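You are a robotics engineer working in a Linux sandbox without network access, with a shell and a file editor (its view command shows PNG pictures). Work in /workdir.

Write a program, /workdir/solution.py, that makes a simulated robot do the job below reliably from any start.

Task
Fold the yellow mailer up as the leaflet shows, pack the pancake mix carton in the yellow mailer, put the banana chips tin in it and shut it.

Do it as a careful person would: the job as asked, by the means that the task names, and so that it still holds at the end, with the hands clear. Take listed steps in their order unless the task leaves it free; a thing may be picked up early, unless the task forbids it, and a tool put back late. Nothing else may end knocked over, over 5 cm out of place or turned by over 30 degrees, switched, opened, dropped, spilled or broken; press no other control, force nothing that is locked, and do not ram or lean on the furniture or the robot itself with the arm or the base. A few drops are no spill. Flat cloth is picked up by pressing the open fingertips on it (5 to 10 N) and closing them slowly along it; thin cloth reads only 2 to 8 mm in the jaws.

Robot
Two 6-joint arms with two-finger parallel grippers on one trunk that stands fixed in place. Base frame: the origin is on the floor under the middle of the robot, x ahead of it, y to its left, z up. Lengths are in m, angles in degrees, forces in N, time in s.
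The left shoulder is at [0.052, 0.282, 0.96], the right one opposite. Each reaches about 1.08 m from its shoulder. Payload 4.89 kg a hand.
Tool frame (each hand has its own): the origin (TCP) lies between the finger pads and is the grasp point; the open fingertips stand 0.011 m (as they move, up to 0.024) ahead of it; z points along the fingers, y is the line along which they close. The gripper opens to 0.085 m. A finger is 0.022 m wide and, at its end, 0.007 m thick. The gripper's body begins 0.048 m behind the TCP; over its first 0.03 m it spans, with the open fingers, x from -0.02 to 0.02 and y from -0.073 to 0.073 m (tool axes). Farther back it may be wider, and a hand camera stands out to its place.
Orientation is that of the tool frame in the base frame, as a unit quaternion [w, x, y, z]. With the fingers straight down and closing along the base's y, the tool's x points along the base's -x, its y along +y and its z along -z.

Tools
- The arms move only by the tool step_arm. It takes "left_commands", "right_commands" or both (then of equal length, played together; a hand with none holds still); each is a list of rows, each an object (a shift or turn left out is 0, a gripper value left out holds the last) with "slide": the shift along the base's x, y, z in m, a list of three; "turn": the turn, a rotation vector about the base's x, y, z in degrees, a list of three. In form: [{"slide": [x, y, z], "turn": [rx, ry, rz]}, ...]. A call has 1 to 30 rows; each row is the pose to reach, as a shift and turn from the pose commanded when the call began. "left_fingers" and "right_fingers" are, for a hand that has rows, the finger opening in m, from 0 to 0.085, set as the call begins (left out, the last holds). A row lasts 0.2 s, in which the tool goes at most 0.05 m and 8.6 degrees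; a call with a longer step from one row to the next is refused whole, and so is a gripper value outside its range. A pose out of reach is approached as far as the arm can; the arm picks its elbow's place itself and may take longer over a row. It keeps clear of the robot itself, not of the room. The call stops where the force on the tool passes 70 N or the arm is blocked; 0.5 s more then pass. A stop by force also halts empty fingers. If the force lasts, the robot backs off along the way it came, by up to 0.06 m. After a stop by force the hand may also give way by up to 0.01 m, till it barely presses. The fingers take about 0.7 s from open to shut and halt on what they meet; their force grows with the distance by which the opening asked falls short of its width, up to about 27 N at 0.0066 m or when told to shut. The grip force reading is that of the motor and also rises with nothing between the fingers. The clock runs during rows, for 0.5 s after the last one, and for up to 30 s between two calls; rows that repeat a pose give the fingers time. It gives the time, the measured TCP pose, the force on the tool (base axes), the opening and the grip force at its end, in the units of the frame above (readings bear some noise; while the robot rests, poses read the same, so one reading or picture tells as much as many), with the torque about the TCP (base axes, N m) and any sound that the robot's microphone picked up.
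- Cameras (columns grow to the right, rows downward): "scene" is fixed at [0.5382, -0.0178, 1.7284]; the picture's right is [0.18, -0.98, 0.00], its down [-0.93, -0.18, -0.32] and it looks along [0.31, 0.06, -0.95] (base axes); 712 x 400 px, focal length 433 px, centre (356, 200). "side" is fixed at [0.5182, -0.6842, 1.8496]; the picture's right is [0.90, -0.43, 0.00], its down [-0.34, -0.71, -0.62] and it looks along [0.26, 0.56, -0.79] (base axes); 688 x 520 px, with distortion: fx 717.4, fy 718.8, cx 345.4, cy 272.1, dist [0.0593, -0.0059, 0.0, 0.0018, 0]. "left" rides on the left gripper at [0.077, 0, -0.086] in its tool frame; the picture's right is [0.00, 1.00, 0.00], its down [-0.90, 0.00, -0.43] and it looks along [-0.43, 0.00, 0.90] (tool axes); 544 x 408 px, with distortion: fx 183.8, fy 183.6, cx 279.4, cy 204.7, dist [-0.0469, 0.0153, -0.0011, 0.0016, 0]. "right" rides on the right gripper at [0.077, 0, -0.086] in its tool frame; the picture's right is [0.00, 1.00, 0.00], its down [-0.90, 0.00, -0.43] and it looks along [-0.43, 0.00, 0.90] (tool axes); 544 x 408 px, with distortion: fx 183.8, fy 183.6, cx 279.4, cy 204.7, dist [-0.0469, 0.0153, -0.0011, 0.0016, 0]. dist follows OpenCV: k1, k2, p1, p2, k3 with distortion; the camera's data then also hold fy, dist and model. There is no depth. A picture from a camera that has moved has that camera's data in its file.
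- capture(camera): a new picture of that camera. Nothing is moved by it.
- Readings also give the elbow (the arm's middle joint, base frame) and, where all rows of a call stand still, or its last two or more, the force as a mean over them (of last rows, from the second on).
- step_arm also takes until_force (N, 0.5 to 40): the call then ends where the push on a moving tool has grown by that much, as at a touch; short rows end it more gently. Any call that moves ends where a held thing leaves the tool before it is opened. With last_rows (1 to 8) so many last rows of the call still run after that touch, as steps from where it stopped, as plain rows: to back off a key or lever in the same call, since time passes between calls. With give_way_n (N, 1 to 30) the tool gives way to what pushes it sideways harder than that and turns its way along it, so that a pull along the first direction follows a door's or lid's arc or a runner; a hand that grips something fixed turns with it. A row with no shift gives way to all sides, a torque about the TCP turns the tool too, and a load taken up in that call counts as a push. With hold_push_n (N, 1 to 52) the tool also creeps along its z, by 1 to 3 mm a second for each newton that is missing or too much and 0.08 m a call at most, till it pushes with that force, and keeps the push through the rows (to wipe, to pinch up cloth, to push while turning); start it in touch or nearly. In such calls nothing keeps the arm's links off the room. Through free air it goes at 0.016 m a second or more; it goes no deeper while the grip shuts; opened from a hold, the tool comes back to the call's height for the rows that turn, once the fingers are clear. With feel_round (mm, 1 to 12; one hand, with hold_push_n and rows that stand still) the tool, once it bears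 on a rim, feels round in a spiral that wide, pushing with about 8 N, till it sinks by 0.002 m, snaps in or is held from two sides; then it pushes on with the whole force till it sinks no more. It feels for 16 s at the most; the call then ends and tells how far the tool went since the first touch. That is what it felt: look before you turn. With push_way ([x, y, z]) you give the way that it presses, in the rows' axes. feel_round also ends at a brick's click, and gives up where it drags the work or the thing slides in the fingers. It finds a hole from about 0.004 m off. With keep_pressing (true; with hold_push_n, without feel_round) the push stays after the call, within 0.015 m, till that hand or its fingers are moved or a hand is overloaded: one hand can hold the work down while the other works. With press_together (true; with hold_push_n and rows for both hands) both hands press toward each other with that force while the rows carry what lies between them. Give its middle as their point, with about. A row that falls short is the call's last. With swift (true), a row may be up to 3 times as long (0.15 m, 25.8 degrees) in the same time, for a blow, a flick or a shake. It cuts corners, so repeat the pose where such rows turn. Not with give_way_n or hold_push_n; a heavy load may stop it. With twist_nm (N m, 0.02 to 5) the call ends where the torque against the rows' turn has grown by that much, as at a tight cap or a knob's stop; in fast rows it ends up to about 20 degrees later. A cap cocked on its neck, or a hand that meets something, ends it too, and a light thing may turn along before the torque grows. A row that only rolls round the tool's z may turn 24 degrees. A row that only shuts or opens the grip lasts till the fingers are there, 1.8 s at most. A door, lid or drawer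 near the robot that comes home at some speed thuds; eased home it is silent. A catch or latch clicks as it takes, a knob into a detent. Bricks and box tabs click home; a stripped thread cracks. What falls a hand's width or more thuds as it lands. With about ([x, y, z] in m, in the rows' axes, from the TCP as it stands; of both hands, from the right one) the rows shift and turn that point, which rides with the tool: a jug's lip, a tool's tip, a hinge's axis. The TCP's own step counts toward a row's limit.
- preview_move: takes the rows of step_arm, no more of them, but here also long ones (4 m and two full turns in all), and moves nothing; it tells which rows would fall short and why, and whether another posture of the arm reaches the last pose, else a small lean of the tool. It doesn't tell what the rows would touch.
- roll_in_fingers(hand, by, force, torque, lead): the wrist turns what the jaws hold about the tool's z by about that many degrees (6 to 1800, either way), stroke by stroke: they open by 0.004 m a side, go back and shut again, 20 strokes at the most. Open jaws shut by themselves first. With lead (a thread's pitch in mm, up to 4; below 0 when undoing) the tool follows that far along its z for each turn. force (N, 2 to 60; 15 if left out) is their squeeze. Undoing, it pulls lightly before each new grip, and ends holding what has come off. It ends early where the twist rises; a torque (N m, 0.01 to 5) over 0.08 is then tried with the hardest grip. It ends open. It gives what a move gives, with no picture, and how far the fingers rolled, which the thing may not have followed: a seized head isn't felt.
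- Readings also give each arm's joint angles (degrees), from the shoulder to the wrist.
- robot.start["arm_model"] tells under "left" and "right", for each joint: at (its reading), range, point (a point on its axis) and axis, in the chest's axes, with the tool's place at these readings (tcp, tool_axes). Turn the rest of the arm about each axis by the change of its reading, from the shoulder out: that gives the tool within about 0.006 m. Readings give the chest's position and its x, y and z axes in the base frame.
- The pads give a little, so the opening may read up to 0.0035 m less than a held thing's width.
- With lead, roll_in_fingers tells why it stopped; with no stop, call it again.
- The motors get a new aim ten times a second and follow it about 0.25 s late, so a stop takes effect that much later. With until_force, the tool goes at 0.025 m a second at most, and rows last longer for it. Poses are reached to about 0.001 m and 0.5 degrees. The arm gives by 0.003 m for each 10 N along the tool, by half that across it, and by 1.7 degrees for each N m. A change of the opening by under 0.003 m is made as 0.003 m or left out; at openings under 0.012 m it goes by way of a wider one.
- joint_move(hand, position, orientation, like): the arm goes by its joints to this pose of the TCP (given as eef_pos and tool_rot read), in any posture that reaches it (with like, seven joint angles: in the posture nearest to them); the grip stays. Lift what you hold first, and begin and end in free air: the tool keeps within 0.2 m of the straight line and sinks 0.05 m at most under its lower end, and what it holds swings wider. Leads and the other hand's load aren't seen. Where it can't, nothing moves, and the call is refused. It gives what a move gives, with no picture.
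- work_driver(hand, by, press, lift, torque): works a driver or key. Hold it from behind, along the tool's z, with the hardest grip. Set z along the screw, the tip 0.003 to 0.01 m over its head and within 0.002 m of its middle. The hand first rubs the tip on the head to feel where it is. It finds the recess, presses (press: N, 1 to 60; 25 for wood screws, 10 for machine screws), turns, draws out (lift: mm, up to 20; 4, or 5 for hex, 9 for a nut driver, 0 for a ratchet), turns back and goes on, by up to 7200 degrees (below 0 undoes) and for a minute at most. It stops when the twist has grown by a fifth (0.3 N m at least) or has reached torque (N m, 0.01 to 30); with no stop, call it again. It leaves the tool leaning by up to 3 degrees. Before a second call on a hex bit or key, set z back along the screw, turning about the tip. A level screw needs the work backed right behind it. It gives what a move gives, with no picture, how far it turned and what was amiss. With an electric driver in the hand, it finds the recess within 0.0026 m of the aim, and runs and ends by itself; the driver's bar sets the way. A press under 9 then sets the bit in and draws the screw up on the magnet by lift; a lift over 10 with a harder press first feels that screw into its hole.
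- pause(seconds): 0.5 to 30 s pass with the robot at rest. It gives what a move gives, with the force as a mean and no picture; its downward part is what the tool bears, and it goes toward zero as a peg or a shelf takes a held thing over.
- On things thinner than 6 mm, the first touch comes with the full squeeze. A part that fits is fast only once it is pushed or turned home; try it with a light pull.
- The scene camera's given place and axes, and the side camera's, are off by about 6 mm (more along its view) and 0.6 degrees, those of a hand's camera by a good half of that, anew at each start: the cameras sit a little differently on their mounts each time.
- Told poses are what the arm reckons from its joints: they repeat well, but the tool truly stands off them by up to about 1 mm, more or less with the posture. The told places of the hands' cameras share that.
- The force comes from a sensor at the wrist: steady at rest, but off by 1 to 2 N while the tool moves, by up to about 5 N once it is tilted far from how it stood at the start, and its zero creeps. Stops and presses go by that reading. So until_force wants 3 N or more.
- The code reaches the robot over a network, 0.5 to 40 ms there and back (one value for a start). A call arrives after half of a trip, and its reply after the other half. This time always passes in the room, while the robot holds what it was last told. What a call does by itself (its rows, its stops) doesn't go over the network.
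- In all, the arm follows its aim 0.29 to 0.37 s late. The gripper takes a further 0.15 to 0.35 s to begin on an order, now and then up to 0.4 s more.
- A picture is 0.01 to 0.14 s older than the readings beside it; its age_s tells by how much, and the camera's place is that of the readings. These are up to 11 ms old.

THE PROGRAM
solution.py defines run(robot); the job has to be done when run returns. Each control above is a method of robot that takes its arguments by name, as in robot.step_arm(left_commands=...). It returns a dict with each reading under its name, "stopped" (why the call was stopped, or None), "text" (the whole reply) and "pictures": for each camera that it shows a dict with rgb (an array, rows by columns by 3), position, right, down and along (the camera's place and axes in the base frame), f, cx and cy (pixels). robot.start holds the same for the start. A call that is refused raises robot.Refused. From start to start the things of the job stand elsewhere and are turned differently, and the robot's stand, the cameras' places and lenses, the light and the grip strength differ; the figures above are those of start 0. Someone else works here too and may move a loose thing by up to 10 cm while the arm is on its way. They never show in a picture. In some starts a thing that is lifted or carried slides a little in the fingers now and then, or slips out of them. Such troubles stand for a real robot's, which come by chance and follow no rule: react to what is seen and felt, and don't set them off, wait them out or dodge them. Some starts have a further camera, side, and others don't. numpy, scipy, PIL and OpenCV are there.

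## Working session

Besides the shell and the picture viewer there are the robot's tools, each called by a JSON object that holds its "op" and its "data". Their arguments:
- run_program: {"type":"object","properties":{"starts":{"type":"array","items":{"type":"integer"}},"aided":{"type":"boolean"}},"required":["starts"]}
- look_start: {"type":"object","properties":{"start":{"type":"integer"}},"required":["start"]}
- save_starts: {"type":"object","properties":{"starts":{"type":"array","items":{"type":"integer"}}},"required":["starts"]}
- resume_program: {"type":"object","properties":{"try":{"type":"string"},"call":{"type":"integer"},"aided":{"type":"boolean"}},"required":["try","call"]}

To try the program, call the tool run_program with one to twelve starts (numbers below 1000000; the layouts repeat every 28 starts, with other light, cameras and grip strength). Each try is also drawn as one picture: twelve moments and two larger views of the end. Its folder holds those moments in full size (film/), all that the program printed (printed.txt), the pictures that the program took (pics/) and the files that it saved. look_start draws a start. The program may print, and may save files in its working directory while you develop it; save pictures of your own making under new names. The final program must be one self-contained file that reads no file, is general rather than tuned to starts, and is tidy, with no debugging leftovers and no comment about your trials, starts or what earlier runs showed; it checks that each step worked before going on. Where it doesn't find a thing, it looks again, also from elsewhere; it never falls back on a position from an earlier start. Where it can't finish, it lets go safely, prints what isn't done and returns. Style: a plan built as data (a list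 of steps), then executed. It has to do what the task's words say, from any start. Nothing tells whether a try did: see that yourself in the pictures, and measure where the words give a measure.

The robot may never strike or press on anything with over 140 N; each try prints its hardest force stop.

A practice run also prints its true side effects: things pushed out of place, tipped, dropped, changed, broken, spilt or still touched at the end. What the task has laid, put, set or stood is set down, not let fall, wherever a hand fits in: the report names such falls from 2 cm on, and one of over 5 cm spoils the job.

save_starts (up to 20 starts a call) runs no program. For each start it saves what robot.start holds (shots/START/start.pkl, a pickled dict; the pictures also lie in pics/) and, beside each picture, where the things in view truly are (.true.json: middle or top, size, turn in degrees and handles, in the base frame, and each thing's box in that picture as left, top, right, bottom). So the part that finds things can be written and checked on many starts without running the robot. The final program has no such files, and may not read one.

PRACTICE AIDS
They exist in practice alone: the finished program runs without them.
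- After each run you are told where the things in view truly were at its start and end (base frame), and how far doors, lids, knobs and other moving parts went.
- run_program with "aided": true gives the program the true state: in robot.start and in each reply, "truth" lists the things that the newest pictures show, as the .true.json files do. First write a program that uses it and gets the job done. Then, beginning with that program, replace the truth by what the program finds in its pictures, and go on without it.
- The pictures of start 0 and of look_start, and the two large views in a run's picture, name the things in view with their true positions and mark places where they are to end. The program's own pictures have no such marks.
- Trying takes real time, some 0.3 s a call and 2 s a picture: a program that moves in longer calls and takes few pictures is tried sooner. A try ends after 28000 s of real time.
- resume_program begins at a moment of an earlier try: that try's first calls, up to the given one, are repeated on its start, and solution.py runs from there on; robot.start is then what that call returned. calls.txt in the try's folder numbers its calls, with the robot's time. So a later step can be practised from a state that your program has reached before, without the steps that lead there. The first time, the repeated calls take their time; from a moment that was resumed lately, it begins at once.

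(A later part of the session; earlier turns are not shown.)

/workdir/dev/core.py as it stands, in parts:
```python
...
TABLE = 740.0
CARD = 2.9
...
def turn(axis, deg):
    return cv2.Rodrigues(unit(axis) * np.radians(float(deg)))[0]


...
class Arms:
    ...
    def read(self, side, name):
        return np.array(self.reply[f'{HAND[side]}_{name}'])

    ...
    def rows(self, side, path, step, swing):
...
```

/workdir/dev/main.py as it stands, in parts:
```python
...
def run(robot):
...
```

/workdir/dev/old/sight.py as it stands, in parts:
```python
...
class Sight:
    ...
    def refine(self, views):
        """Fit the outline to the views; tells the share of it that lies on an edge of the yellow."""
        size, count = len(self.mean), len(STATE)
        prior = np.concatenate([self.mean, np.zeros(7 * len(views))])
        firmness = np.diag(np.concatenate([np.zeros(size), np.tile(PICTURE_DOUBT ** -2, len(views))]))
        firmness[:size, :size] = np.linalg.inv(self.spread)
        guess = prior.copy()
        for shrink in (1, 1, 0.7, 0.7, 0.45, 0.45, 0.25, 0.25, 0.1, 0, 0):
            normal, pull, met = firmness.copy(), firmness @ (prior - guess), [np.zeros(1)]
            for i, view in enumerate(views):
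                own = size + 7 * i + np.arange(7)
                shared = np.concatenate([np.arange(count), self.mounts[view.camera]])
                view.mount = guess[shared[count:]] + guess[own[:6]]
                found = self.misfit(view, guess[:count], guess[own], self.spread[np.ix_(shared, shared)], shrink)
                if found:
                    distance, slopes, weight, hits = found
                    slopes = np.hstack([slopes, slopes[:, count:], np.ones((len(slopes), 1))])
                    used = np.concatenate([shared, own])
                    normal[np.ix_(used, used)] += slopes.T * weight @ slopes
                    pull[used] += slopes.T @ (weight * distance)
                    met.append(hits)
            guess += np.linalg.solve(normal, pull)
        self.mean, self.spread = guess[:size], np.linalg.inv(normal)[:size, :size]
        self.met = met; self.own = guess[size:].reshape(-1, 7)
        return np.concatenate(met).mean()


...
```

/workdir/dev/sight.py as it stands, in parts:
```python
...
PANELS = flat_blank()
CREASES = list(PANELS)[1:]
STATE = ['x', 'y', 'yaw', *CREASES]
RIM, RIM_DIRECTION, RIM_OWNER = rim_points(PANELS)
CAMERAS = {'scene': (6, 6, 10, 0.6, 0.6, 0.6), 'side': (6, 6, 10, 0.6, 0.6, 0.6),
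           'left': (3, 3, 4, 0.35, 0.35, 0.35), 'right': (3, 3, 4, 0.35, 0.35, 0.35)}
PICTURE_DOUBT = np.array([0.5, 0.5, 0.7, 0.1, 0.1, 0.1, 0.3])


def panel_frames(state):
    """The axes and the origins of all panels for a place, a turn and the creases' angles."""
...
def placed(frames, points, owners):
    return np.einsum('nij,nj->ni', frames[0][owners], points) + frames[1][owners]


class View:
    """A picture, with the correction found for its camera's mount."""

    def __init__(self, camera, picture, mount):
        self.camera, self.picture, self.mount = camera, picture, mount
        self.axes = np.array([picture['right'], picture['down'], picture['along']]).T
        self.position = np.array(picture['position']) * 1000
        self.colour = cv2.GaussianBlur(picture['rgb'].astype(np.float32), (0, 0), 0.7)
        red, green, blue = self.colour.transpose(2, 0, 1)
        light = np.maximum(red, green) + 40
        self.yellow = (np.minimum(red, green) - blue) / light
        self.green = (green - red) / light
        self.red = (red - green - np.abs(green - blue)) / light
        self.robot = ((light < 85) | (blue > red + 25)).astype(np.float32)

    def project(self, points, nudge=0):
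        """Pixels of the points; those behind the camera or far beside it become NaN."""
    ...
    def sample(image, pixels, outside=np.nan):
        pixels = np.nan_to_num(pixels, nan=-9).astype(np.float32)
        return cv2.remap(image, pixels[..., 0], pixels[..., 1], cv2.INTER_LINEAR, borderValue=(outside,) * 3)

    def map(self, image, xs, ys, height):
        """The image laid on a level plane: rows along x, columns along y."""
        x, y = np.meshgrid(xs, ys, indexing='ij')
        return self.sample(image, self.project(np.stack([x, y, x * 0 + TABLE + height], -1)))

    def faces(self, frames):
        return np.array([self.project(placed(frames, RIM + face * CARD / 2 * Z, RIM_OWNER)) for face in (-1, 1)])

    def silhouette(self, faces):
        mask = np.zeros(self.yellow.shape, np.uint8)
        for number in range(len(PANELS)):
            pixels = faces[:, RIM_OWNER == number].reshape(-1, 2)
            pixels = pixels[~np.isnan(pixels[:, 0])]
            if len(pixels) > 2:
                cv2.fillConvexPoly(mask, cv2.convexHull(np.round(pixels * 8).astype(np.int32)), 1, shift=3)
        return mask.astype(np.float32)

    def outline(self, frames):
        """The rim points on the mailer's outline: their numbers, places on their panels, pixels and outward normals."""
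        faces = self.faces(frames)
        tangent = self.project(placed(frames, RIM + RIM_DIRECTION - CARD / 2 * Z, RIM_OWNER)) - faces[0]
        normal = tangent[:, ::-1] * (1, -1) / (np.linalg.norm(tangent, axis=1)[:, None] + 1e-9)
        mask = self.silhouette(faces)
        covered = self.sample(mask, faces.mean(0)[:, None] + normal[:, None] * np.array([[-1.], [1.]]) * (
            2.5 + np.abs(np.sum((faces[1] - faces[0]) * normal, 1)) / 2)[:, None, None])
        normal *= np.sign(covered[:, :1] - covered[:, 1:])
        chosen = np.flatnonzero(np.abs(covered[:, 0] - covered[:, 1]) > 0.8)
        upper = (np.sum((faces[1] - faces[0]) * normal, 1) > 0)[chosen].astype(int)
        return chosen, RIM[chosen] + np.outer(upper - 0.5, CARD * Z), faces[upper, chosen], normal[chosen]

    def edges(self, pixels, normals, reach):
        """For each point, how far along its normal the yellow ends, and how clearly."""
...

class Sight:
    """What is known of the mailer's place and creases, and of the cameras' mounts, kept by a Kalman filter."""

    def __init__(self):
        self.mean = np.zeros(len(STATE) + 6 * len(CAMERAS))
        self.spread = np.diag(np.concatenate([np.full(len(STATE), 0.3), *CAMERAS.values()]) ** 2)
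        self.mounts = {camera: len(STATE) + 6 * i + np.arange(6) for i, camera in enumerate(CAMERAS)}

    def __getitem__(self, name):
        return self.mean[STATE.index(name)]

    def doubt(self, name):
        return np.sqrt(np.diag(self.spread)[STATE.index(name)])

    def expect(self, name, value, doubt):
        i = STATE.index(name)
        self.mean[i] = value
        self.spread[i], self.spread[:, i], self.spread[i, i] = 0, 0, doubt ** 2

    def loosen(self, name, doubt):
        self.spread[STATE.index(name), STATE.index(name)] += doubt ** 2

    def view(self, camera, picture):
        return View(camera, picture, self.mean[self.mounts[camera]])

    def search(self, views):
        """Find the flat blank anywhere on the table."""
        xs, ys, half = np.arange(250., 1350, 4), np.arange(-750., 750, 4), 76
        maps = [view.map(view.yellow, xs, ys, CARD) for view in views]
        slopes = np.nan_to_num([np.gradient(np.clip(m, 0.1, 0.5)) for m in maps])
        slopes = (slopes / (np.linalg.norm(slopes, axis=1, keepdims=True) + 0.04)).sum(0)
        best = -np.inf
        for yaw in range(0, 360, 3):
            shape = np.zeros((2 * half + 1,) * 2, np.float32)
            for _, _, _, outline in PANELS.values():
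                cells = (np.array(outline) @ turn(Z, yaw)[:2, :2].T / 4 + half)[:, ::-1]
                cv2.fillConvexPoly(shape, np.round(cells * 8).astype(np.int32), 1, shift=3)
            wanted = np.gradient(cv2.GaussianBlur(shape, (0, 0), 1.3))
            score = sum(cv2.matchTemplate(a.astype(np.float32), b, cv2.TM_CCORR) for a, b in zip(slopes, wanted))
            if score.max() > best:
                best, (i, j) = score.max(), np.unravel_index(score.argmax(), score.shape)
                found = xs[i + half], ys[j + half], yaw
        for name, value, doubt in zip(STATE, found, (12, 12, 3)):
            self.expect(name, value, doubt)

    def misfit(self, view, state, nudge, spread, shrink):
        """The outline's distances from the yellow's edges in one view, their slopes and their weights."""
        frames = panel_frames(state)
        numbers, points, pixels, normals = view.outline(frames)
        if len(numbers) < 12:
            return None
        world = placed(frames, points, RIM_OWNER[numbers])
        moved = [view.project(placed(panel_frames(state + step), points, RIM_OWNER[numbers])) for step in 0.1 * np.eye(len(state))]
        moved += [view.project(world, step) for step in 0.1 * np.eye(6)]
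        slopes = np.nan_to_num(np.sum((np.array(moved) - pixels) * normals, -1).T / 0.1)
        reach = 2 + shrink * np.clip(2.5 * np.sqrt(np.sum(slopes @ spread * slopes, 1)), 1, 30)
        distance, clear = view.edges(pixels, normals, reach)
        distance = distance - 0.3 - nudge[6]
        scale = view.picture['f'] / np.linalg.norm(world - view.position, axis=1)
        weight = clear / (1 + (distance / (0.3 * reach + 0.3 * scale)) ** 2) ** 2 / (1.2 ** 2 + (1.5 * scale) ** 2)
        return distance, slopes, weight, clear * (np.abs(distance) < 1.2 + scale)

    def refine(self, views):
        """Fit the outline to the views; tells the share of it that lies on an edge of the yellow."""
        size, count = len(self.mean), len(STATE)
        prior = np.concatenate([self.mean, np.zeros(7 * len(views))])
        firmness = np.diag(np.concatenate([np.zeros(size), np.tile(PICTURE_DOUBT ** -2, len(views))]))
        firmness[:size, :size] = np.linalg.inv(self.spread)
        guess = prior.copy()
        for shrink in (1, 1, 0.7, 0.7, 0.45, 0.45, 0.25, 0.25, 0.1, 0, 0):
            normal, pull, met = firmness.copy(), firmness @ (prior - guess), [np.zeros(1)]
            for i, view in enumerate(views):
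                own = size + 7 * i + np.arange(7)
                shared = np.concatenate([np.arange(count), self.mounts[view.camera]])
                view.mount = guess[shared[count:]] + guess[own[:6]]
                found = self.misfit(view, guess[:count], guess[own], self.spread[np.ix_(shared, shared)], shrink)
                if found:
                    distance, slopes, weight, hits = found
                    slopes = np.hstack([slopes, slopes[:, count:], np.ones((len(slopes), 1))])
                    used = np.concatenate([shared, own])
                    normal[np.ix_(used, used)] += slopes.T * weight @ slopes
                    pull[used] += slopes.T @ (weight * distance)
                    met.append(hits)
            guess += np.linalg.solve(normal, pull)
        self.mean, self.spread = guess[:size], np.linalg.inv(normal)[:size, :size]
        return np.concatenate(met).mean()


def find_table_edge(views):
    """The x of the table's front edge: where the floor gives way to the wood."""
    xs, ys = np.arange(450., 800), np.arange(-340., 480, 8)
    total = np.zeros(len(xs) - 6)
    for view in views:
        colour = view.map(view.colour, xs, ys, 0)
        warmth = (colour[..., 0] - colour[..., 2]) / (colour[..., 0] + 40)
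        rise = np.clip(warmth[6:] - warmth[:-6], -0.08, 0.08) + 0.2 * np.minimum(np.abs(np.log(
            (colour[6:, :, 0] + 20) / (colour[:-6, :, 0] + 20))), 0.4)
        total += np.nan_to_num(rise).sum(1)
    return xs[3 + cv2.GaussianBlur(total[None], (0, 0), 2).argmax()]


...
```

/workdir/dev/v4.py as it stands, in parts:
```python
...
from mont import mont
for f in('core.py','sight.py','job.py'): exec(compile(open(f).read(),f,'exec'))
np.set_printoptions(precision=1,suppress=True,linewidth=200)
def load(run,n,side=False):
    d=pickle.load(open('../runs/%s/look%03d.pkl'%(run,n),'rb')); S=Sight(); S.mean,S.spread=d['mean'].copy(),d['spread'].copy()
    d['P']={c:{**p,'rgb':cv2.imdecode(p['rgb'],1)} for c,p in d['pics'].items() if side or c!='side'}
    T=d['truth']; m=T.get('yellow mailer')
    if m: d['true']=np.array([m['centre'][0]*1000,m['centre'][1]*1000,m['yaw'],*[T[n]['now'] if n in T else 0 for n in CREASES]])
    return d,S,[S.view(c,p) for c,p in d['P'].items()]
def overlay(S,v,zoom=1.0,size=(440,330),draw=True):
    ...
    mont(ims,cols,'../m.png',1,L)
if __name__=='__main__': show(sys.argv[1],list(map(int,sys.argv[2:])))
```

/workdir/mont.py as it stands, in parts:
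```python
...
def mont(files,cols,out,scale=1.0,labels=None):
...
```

```bash
cd /workdir/dev; python3 - <<'E'
s=open('sight.py').read()
# hidden points do not count; views from under the table top are left out
s=s.replace("""        return distance, slopes, weight, clear * (np.abs(distance) < 1.2 + scale)
""","""        hidden = view.sample(view.robot, pixels[:, None] + normals[:, None] * np.array([[-2.], [2.]]), 1).max(1) > 0.5
        return distance, slopes, weight, (clear * (np.abs(distance) < 1.2 + scale))[~hidden]
""")
s=s.replace("if len(numbers) < 12:","if len(numbers) < 12 or view.position[2] < TABLE + 10:")
s=s.replace("""        return np.concatenate(met).mean()
""","""        self.met = met
        return np.concatenate(met).mean()
""")
open('sight.py','w').write(s)
E
cat > v5.py <<'E'
"""Replay the looks of runs in closed loop."""
from v4 import *
from multiprocessing import Pool
def replay(run,side=False):
    out=[]; S=Sight()
    for n in range(1,len(glob.glob('../runs/%s/look*.pkl'%run))+1):
        d,_,_=load(run,n,side)
        if d['tag'].startswith('fold_back_wall:20'): continue
        for e in d['events']: getattr(S,e[0])(*e[1:])
        V=[S.view(c,p) for c,p in d['P'].items()]
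        if n==1: S.search(V)
        elif d['tag'].startswith('square'):
            for k,x,s in zip(STATE,d['true'][:3]+(3,-3,1),(5,5,2)): S.expect(k,x,s)
        for k in CREASES:
            if abs(S[k])>3: S.loosen(k,LOOSE)
        q=S.refine(V); e=S.mean[:len(STATE)]-d['true']; e[2]=(e[2]+180)%360-180; e[:2]=(turn(Z,-S['yaw'])@[*e[:2],0])[:2]
        e[3:][[k not in d['fresh'] for k in CREASES]]=np.nan
        out.append((n,d['tag'],e,q,[(len(m),round(float(m.mean()),2)) for m in S.met[1:] if len(m)],S.mean[len(STATE):].copy()))
    return out
LOOSE=0.5
if __name__=='__main__':
    runs=sys.argv[1:]
    with Pool(2) as p: R=p.map(replay,runs)
    pickle.dump(dict(zip(runs,R)),open('/tmp/replay.pkl','wb'))
    for r,o in zip(runs,R):
        E=np.array([x[2] for x in o]); q=np.array([x[3] for x in o]); print(r,'mean',E[:,:3].mean(0),'sd',E[:,:3].std(0),'max',np.abs(E[:,:3]).max(0),'fit min %.2f med %.2f'%(q.min(),np.median(q)))
        for x in o:
            if np.abs(x[2][:2]).max()>2.5 or abs(x[2][2])>1.2 or x[3]<.6 or np.nanmax(np.abs(np.r_[0,x[2][3:]]))>6: print('   ',x[0],x[1],x[2][:3],'%.2f'%x[3],x[4],*['%s %d'%(k,v) for k,v in zip(CREASES,x[2][3:]) if abs(v)>6])
E
time OMP_NUM_THREADS=1 python3 v5.py 018_start1 018_start8 018_start12 018_start25 018_start26 | cut -c1-150
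```

```text
018_start1 mean [-0.2  0.6 -0.1] sd [0.7 1.1 0.4] max [1.8 2.5 1.5] fit min 0.60 med 0.91
    9 fold_back_wall:24 [-0.9  1.6  1.5] 0.89 [(310, 0.92), (416, 0.87)]
    40 pack_tin:9 [-0.4 -1.5 -0.3] 0.93 [(434, 0.97), (317, 0.88), (161, 0.93)] right wall top -6
    41 pack_tin:14 [-0.3 -1.4 -0.3] 0.92 [(415, 0.97), (316, 0.86), (205, 0.91)] right wall top -7
    42 fold_wing:12 [-0.2 -0.2 -0.4] 0.60 [(330, 0.41), (257, 0.59), (201, 0.92)] right wall top -7
    43 fold_wing:23 [-0.2  0.8 -0.3] 0.75 [(293, 0.55), (109, 0.89), (261, 0.93)] right wall top -7
    44 fold_wing:26 [-0.4 -0.6 -0.5] 0.91 [(486, 0.94), (384, 0.78), (387, 0.99)] right wall top -7
    45 fold_wing:12 [-0.7 -0.  -0.3] 0.80 [(436, 0.87), (375, 0.8), (234, 0.69)] right wall top -7
    46 fold_wing:23 [-0.5  0.5  0. ] 0.86 [(389, 0.87), (352, 0.86), (94, 0.79)] right wall top -7
    47 fold_wing:26 [-0.8  0.1  0.3] 0.90 [(469, 0.97), (439, 0.83), (342, 0.91)] right wall top -8
    48 hold_corner:4 [-1.7 -0.2  0.1] 0.88 [(476, 0.97), (466, 0.8), (239, 0.86)] right wall top -9
    49 hold_corner:9 [-1.2 -0.5 -0.1] 0.82 [(450, 0.94), (432, 0.7), (185, 0.83)] right wall top -10
    50 fold_tuck_flap:18 [ 0.1 -0.1  0. ] 0.85 [(487, 0.84), (266, 0.88), (190, 0.86)] right wall top -11 left wall top -6
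018_start8 mean [-0.5  0.  -0.1] sd [0.9 0.9 0.4] max [2.7 3.  1.8] fit min 0.44 med 0.78
    12 fold_back_wall:24 [-2.7  3.   1.8] 0.47 [(325, 0.54), (632, 0.44)] lid -6
    13 fold_back_wall:32 [-1.3  2.2  0.4] 0.78 [(394, 0.77), (269, 0.79)] right back ear 17
    14 fold_front_wall:12 [0.4 1.8 0.3] 0.72 [(366, 0.8), (249, 0.62), (369, 0.7)] right back ear 17
    15 fold_front_wall:19 [ 1.2  0.5 -0.6] 0.60 [(621, 0.61), (221, 0.59), (355, 0.59)] right back ear 19
    16 fold_front_wall:19 [ 0.5  0.9 -0.2] 0.59 [(677, 0.62), (225, 0.59), (349, 0.55)] back wall 7 right back ear 21
    20 fold_ear:18 [-0.1  0.7 -0.7] 0.79 [(414, 0.82), (237, 0.7), (405, 0.82)] right front ear -7
    25 raise_side_wall:16 [-1.8  0.4 -0. ] 0.80 [(471, 0.85), (187, 0.75), (159, 0.72)] right front ear -9
    52 hold_corner:9 [-1.2  0.3 -0.2] 0.82 [(578, 0.85), (436, 0.87), (217, 0.66)] left wall top -6
    53 fold_tuck_flap:18 [-2.   0.  -0.4] 0.81 [(581, 0.79), (328, 0.88), (197, 0.76)] left wall top -6
    54 shut_lid:34 [-1.9 -0.8  0.2] 0.44 [(548, 0.13), (215, 0.82), (282, 0.76)] right wing -6 left wall top -6
    55 stand_back:5 [-1.9  0.1  0.5] 0.78 [(587, 0.94), (414, 0.52), (360, 0.82)] right wing -6 left wall top -6
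018_start12 mean [ 1.2 -0.3  0. ] sd [0.9 0.8 0.3] max [2.7 1.9 0.5] fit min 0.75 med 0.86
    8 fold_back_wall:13 [ 2.7 -0.5  0.4] 0.95 [(387, 0.97), (152, 0.91)]
    18 fold_ear:18 [ 1.1 -0.4  0.3] 0.86 [(342, 0.9), (248, 0.74), (355, 0.9)] right front ear -7
    19 fold_ear:18 [-0.  -0.6  0.2] 0.89 [(374, 0.89), (187, 0.7), (438, 0.98)] left back ear 6
    20 bring_over_edge:4 [-0.3 -0.4  0.3] 0.81 [(374, 0.89), (194, 0.65), (257, 0.84)] left back ear 6
    21 bring_over_edge:6 [-0.7 -0.5 -0.4] 0.83 [(375, 0.91), (173, 0.62), (205, 0.86)] right front ear -8 left back ear 6
    23 raise_side_wall:16 [-0.2 -1.4 -0.4] 0.86 [(382, 0.93), (197, 0.74), (168, 0.85)] right front ear -8
018_start25 mean [-0.   0.2  0. ] sd [0.9 0.5 0.3] max [1.8 1.2 0.6] fit min 0.81 med 0.87
018_start26 mean [ 0.9  1.5 -0.1] sd [0.9 0.7 0.3] max [2.4 2.9 0.6] fit min 0.73 med 0.90
    10 fold_back_wall:24 [1.8 2.5 0.5] 0.96 [(304, 0.96), (396, 0.96)]
    12 fold_front_wall:12 [ 1.   2.8 -0.3] 0.93 [(316, 0.91), (249, 0.92), (315, 0.97)]
    13 fold_front_wall:19 [ 0.8  2.9 -0.6] 0.94 [(316, 0.9), (256, 0.95), (305, 0.98)]
    18 fold_ear:18 [ 0.3  1.9 -0.1] 0.85 [(425, 0.91), (254, 0.74), (369, 0.86)] right front ear -6
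    23 raise_side_wall:16 [-0.8  1.1 -0.5] 0.86 [(422, 0.93), (192, 0.67), (176, 0.93)] right front ear -6
real	0m40.325s
user	1m8.586s
sys	0m0.243s
```

```bash
cd /workdir/dev; python3 - <<'E'
from v4 import *
ims=[];L=[]
for run,n,k in(('018_start1',42,0),('018_start1',42,1),('018_start8',54,0),('018_start8',12,0),('018_start8',12,1),('018_start8',13,0),('018_start8',55,1),('018_start8',55,2),('018_start1',41,1)):
    d,S,V=load(run,n); S.refine(V); ims.append(overlay(S,V[k],1.3)); L.append('%s %d %s'%(run[4:],n,V[k].camera))
mont(ims,3,'../m.png',1,L)
E
```

```text
(no output)
```

View /workdir/m.png

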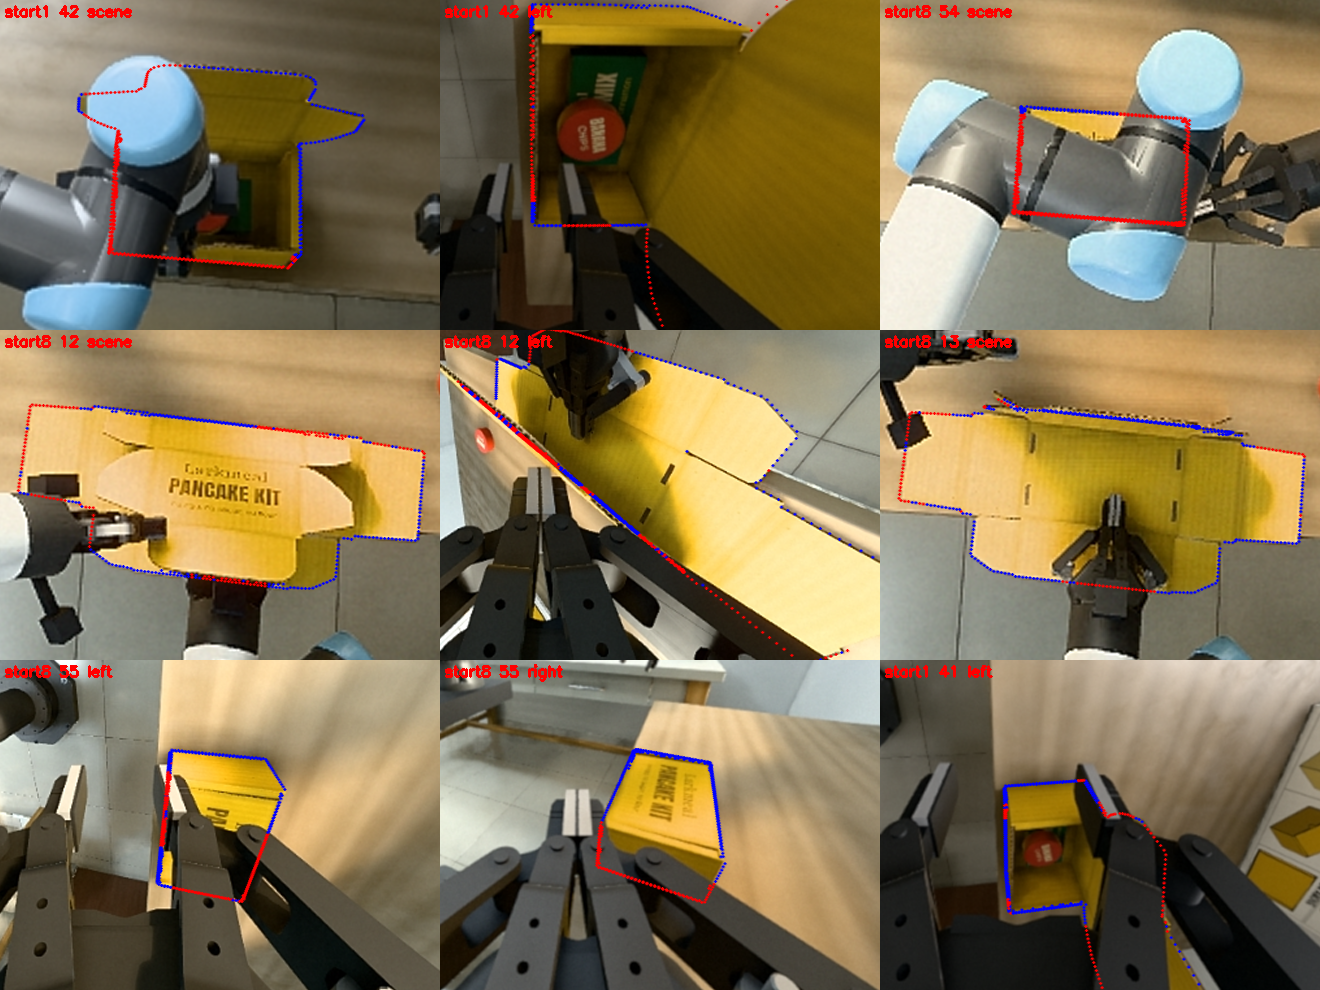

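```bash
cd /workdir/dev; cat > v6.py <<'E'
import pickle,numpy as np
np.set_printoptions(precision=1,suppress=True,linewidth=200)
R=pickle.load(open('/tmp/replay.pkl','rb')); rows={}
for r,o in R.items():
    for x in o: rows.setdefault(x[1].split(':')[0],[]).append(x[2][:3])
for k,v in rows.items(): print('%-16s'%k,len(v),np.mean(v,0),np.std(v,0))
print('all',np.sqrt(np.mean(np.concatenate(list(rows.values()))**2,0)).round(2).tolist())
E
python3 v6.py; cat > v7.py <<'E'
"""Mean distance (mm) of the yellow's edge from the model's outline, rim point by rim point, in flat looks."""
from v4 import *
acc={}
for run in sorted(glob.glob('../runs/018*')):
    run=run[8:]
    for n in (2,3,4):
        d,S,V=load(run,n); S.refine(V)
        for v in V:
            if v.camera=='scene': continue
            fr=panel_frames(S.mean[:len(STATE)]); num,pts,px,nr=v.outline(fr)
            if len(num)<12: continue
            dist,cl=v.edges(px,nr,np.full(len(num),4.)); sc=v.picture['f']/np.linalg.norm(placed(fr,pts,RIM_OWNER[num])-v.position,axis=1)
            for i,x,c,s in zip(num,dist,cl,sc):
                if c>.9: acc.setdefault((list(PANELS)[RIM_OWNER[i]],tuple(RIM_DIRECTION[i][:2].round(2))),[]).append((x-.3)/s)
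for k,v in acc.items():
    if len(v)>25: print(k[0],np.array(k[1]),len(v),'%.1f'%np.median(v),end=' | ')
E
python3 v7.py
```

```text
survey           15 [0.8 0.1 0. ] [0.9 0.8 0.2]
square_up        24 [0.4 0.6 0.1] [0.8 0.7 0.2]
fold_back_wall   15 [0.6 1.  0.3] [1.5 1.1 0.6]
fold_front_wall  30 [ 0.8  1.4 -0.1] [0.7 0.9 0.3]
fold_ear         18 [ 0.3  0.2 -0. ] [0.9 0.9 0.3]
bring_over_edge  19 [-0.5  0.3 -0.2] [1.2 0.8 0.3]
raise_side_wall  9 [-0.   0.4 -0.2] [1.4 1.  0.2]
roll_side_wall   6 [ 0.1  0.6 -0.2] [1.  0.7 0.1]
change_hands     4 [ 0.4 -0.1 -0.1] [0.6 0.8 0.1]
slide_back       4 [-0.3 -0.  -0.3] [0.7 0.7 0.3]
pack_carton      10 [-0.1 -0.2 -0.5] [0.3 0.8 0.2]
pack_tin         10 [-0.3 -1.4 -0.2] [0.4 0.1 0.2]
fold_wing        12 [-0.7 -0.1 -0. ] [0.4 0.5 0.2]
hold_corner      4 [-1.5 -0.1 -0.1] [0.3 0.3 0.1]
fold_tuck_flap   2 [-1.  -0.  -0.2] [1.1 0.  0.2]
shut_lid         1 [-1.9 -0.8  0.2] [0. 0. 0.]
stand_back       1 [-1.9  0.1  0.5] [0. 0. 0.]
all [1.09, 1.11, 0.35]
front wall [1. 0.] 938 0.3 | lid [0. 1.] 45 0.2 | lid [-1.  0.] 46 -0.0 | lid [ 0. -1.] 41 -0.4 | tuck flap [0. 1.] 290 -0.6 | tuck flap [-1.  0.] 796 -0.1 | tuck flap [-1.  -0.3] 61 -0.8 | tuck flap [-0.7 -0.7] 60 -1.3 | tuck flap [-0.3 -1. ] 58 -0.9 | tuck flap [ 0. -1.] 242 -0.5 | right front ear [ 0. -1.] 229 0.2 | right front ear [-0.9 -0.5] 163 -0.6 | right front ear [-1.  -0.1] 145 -0.2 | right back ear [0. 1.] 267 0.0 | right back ear [-0.9  0.5] 190 -0.1 | right back ear [-1.   0.1] 129 0.2 | right outer wall [1. 0.] 90 -0.1 | right outer wall [0. 1.] 34 1.5 | right outer wall [-1.  0.] 110 0.4 | right wall top [1. 0.] 46 -0.1 | right wall top [-1.  0.] 58 0.3 | right inner wall [1.  0.1] 350 -0.2 | right inner wall [0. 1.] 529 -0.5 | right inner wall [-1.   0.1] 418 -0.1 | right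 wing [0.9 0.5] 66 -0.2 | right wing [0.8 0.6] 82 -0.3 | right wing [0.7 0.7] 81 -0.7 | right wing [0.5 0.8] 126 -0.5 | right wing [0. 1.] 212 -0.3 | right wing [-0.9  0.3] 408 -0.4 | left front ear [ 0. -1.] 186 -0.1 | left front ear [ 0.9 -0.5] 119 -0.5 | left front ear [ 1.  -0.1] 127 -0.5 | left back ear [0. 1.] 238 -0.0 | left back ear [0.9 0.5] 207 -0.3 | left back ear [1.  0.1] 147 -0.3 | left outer wall [-1.  0.] 91 -0.1 | left outer wall [0. 1.] 27 0.9 | left outer wall [1. 0.] 100 0.1 | left wall top [-1.  0.] 47 -0.0 | left wall top [1. 0.] 56 -0.2 | left inner wall [-1.   0.1] 358 -0.6 | left inner wall [0. 1.] 556 -0.6 | left inner wall [1.  0.1] 391 -0.5 | left wing [-0.9  0.5] 75 -0.5 | left wing [-0.8  0.6] 96 -0.5 | left wing [-0.7  0.7] 98 -0.7 | left wing [-0.5  0.8] 167 -0.3 | left wing [0. 1.] 259 -0.1 | left wing [0.9 0.3] 413 -0.4 | tuck flap [-0.3  1. ] 63 -1.1 | tuck flap [-0.7  0.7] 64 -1.3 | tuck flap [-1.   0.3] 63 -0.8 | 
```

```bash
cd /workdir/dev; python3 - <<'E'
s=open('sight.py').read()
a=s.index("class Sight:"); b=s.index("def find_table_edge")
new='''class Sight:
    """What is known of the mailer's place and creases, and of the cameras' mounts, kept by a Kalman filter."""

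    def __init__(self):
        self.mean = np.zeros(len(STATE) + 6 * len(CAMERAS))
        self.spread = np.diag(np.concatenate([np.full(len(STATE), 0.3), *CAMERAS.values()]) ** 2)
        self.mounts = {camera: len(STATE) + 6 * i + np.arange(6) for i, camera in enumerate(CAMERAS)}
        self.share = self.support = 0

    def __getitem__(self, name):
        return self.mean[STATE.index(name)]

    def expect(self, name, value, doubt):
        i = STATE.index(name)
        self.mean[i] = value
        self.spread[i], self.spread[:, i], self.spread[i, i] = 0, 0, doubt ** 2

    def loosen(self, name, doubt):
        self.spread[STATE.index(name), STATE.index(name)] += doubt ** 2

    def view(self, camera, picture):
        return View(camera, picture, self.mean[self.mounts[camera]])

    def searched(self, views):
        """The guess for a mailer of the known shape that may lie anywhere on the table."""
        xs, ys, half = np.arange(250., 1350, 4), np.arange(-750., 750, 4), 76
        state = self.mean[:len(STATE)].copy()
        height = placed(panel_frames(state), RIM, RIM_OWNER)[:, 2].max() - TABLE
        slopes = {}
        for view in views:
            if view.position[2] > TABLE + 3 * height + 100:
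                slope = np.nan_to_num(np.gradient(np.clip(view.map(view.yellow, xs, ys, CARD), 0.1, 0.6)))
                slopes[view] = (slope / (np.linalg.norm(slope, axis=0) + 0.04)).astype(np.float32)

        def match(yaw):
            rim, score = placed(panel_frames([*state[:2], yaw, *state[3:]]), RIM, RIM_OWNER), 0
            for view, slope in slopes.items():
                rays = rim - view.position
                cells = (view.position + rays * (TABLE + CARD / 2 - view.position[2]) / rays[:, 2:])[:, :2] - state[:2]
                shape = filled((2 * half + 1,) * 2, (cells / 4 + half)[None, :, ::-1])
                wanted = np.gradient(cv2.GaussianBlur(shape, (0, 0), 1.3))
                score = score + sum(cv2.matchTemplate(a, b, cv2.TM_CCORR) for a, b in zip(slope, wanted))
            i, j = np.unravel_index(score.argmax(), score.shape)
            return score.max(), xs[i + half], ys[j + half], yaw

        state[:3] = max(map(match, range(0, 360, 4)))[1:]
        guess = copy.deepcopy(self)
        for name, value, doubt in zip(STATE, max(map(match, state[2] + np.arange(-12, 13, 2)))[1:], (10, 10, 3)):
            guess.expect(name, value, doubt)
        return guess

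    def misfit(self, view, state, own, spread, shrink):
        """The outline's distances from the yellow's edges in one view, their slopes and weights, and which of them meet."""
        frames = panel_frames(state)
        numbers, points, pixels, normals = view.outline(frames)
        if len(numbers) < 12 or view.position[2] < TABLE + 10:
            return None
        world = placed(frames, points, RIM_OWNER[numbers])
        moved = [view.project(placed(panel_frames(state + step), points, RIM_OWNER[numbers])) for step in 0.1 * np.eye(len(state))]
        moved += [view.project(world, step) for step in 0.1 * np.eye(6)]
        slopes = np.nan_to_num(np.sum((np.array(moved) - pixels) * normals, -1).T / 0.1)
        reach = 2 + shrink * np.clip(2.5 * np.sqrt(np.sum(slopes @ spread * slopes, 1)), 1, 30)
        distance, clear = view.edges(pixels, normals, reach)
        distance = distance - 0.3 - own[6]
        scale = view.picture['f'] / np.linalg.norm(world - view.position, axis=1)
        weight = clear / (1 + (distance / (0.3 * reach + 0.3 * scale)) ** 2) ** 2 / (1.2 ** 2 + (1.5 * scale) ** 2)
        hidden = view.sample(view.robot, pixels[:, None] + normals[:, None] * np.array([[-2.], [2.]]), 1).max(1) > 0.5
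        return distance, slopes, weight, (clear * (np.abs(distance) < 1.2 + scale))[~hidden]

    def fitted(self, views, angles=()):
        """What is known once the outline is fitted to the views, beginning from these angles of some creases."""
        fit = copy.deepcopy(self)
        for crease, angle in dict(angles).items():
            fit.expect(crease, angle, 8)
        size, count = len(fit.mean), len(STATE)
        prior = np.concatenate([fit.mean, np.zeros(7 * len(views))])
        firmness = np.diag(np.concatenate([np.zeros(size), np.tile(PICTURE_DOUBT ** -2, len(views))]))
        firmness[:size, :size] = np.linalg.inv(fit.spread)
        guess = prior.copy()
        for shrink in (1, 1, 0.7, 0.7, 0.45, 0.45, 0.25, 0.25, 0.1, 0, 0):
            normal, pull, met = firmness.copy(), firmness @ (prior - guess), [np.zeros(1)]
            for i, view in enumerate(views):
                own = size + 7 * i + np.arange(7)
                shared = np.concatenate([np.arange(count), fit.mounts[view.camera]])
                view.mount = guess[shared[count:]] + guess[own[:6]]
                found = fit.misfit(view, guess[:count], guess[own], fit.spread[np.ix_(shared, shared)], shrink)
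                if found:
                    distance, slopes, weight, hits = found
                    slopes = np.hstack([slopes, slopes[:, count:], np.ones((len(slopes), 1))])
                    used = np.concatenate([shared, own])
                    normal[np.ix_(used, used)] += slopes.T * weight @ slopes
                    pull[used] += slopes.T @ (weight * distance)
                    met.append(hits)
            guess += np.linalg.solve(normal, pull)
        fit.mean, fit.spread = guess[:size], np.linalg.inv(normal)[:size, :size]
        met = np.concatenate(met)
        fit.share, fit.support = met.mean(), np.sum(met - 0.4)
        return fit


'''
s=s[:a]+new+s[b:]
a=s.index("    def silhouette(self"); b=s.index("    def outline(self")
s=s[:a]+s[b:]
s=s.replace("mask = self.silhouette(faces)","mask = filled(self.yellow.shape, faces)")
s=s.replace('''class View:''','''def filled(shape, faces):
    """A mask of all panels, from the pixels of their rim points."""
    mask = np.zeros(shape, np.uint8)
    for number in range(len(PANELS)):
        pixels = faces[:, RIM_OWNER == number].reshape(-1, 2)
        pixels = pixels[~np.isnan(pixels[:, 0])]
        if len(pixels) > 2:
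            cv2.fillConvexPoly(mask, cv2.convexHull(np.round(pixels * 8).astype(np.int32)), 1, shift=3)
    return mask.astype(np.float32)


class View:''')
s=s.replace("self.yellow = (np.minimum(red, green) - blue) / light","self.yellow = (np.minimum(red, green) - blue) / light + LUM * np.maximum(0, green - 140) / 255")
s=s.replace("PICTURE_DOUBT =","LUM = 0\nPICTURE_DOUBT =")
open('sight.py','w').write(s)
s=open('v4.py').read().replace("S.refine(V)","S=S.fitted(V)"); open('v4.py','w').write(s)
s=open('v5.py').read()
s=s.replace("if n==1: S.search(V)","if n==1: S=S.searched(V)").replace("q=S.refine(V);","S=S.fitted(V); q=S.share;").replace("[(len(m),round(float(m.mean()),2)) for m in S.met[1:] if len(m)]","int(S.support)").replace("if abs(S[k])>3: S.loosen","if abs(S[k])>3 and k in('back wall','front wall','lid'): S.loosen")
s=s.replace("from multiprocessing","import v4,os\nv4.LUM=float(os.environ.get('LUM',0))\nfrom multiprocessing")
open('v5.py','w').write(s)
E
for l in 0 0.3; do LUM=$l OMP_NUM_THREADS=1 python3 v5.py 018_start1 018_start8 018_start12 018_start26 | grep -v '^  ' | cut -c1-150; python3 v6.py | tail -1; done
```

```text
018_start1 mean [-0.1  0.7 -0.1] sd [0.7 1.  0.4] max [1.7 2.5 1.5] fit min 0.63 med 0.90
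018_start8 mean [-0.3  0.  -0.1] sd [0.8 0.9 0.4] max [2.7 3.  1.9] fit min 0.47 med 0.78
018_start12 mean [ 1.2 -0.3  0. ] sd [0.9 0.8 0.3] max [2.7 1.9 0.5] fit min 0.75 med 0.86
018_start26 mean [ 0.9  1.5 -0.1] sd [0.9 0.7 0.3] max [2.4 2.9 0.6] fit min 0.73 med 0.90
all [1.05, 1.17, 0.37]
018_start1 mean [-0.1  0.7 -0.1] sd [0.7 1.  0.4] max [1.9 2.6 1.4] fit min 0.63 med 0.90
018_start8 mean [-0.6  0.1 -0.1] sd [0.9 0.8 0.4] max [3.1 3.  1.6] fit min 0.50 med 0.79
018_start12 mean [ 1.2 -0.6  0. ] sd [0.9 0.8 0.3] max [2.4 2.  0.5] fit min 0.78 med 0.88
018_start26 mean [ 0.9  1.6 -0.1] sd [0.9 0.7 0.3] max [2.3 3.  0.6] fit min 0.73 med 0.90
all [1.09, 1.19, 0.36]
```

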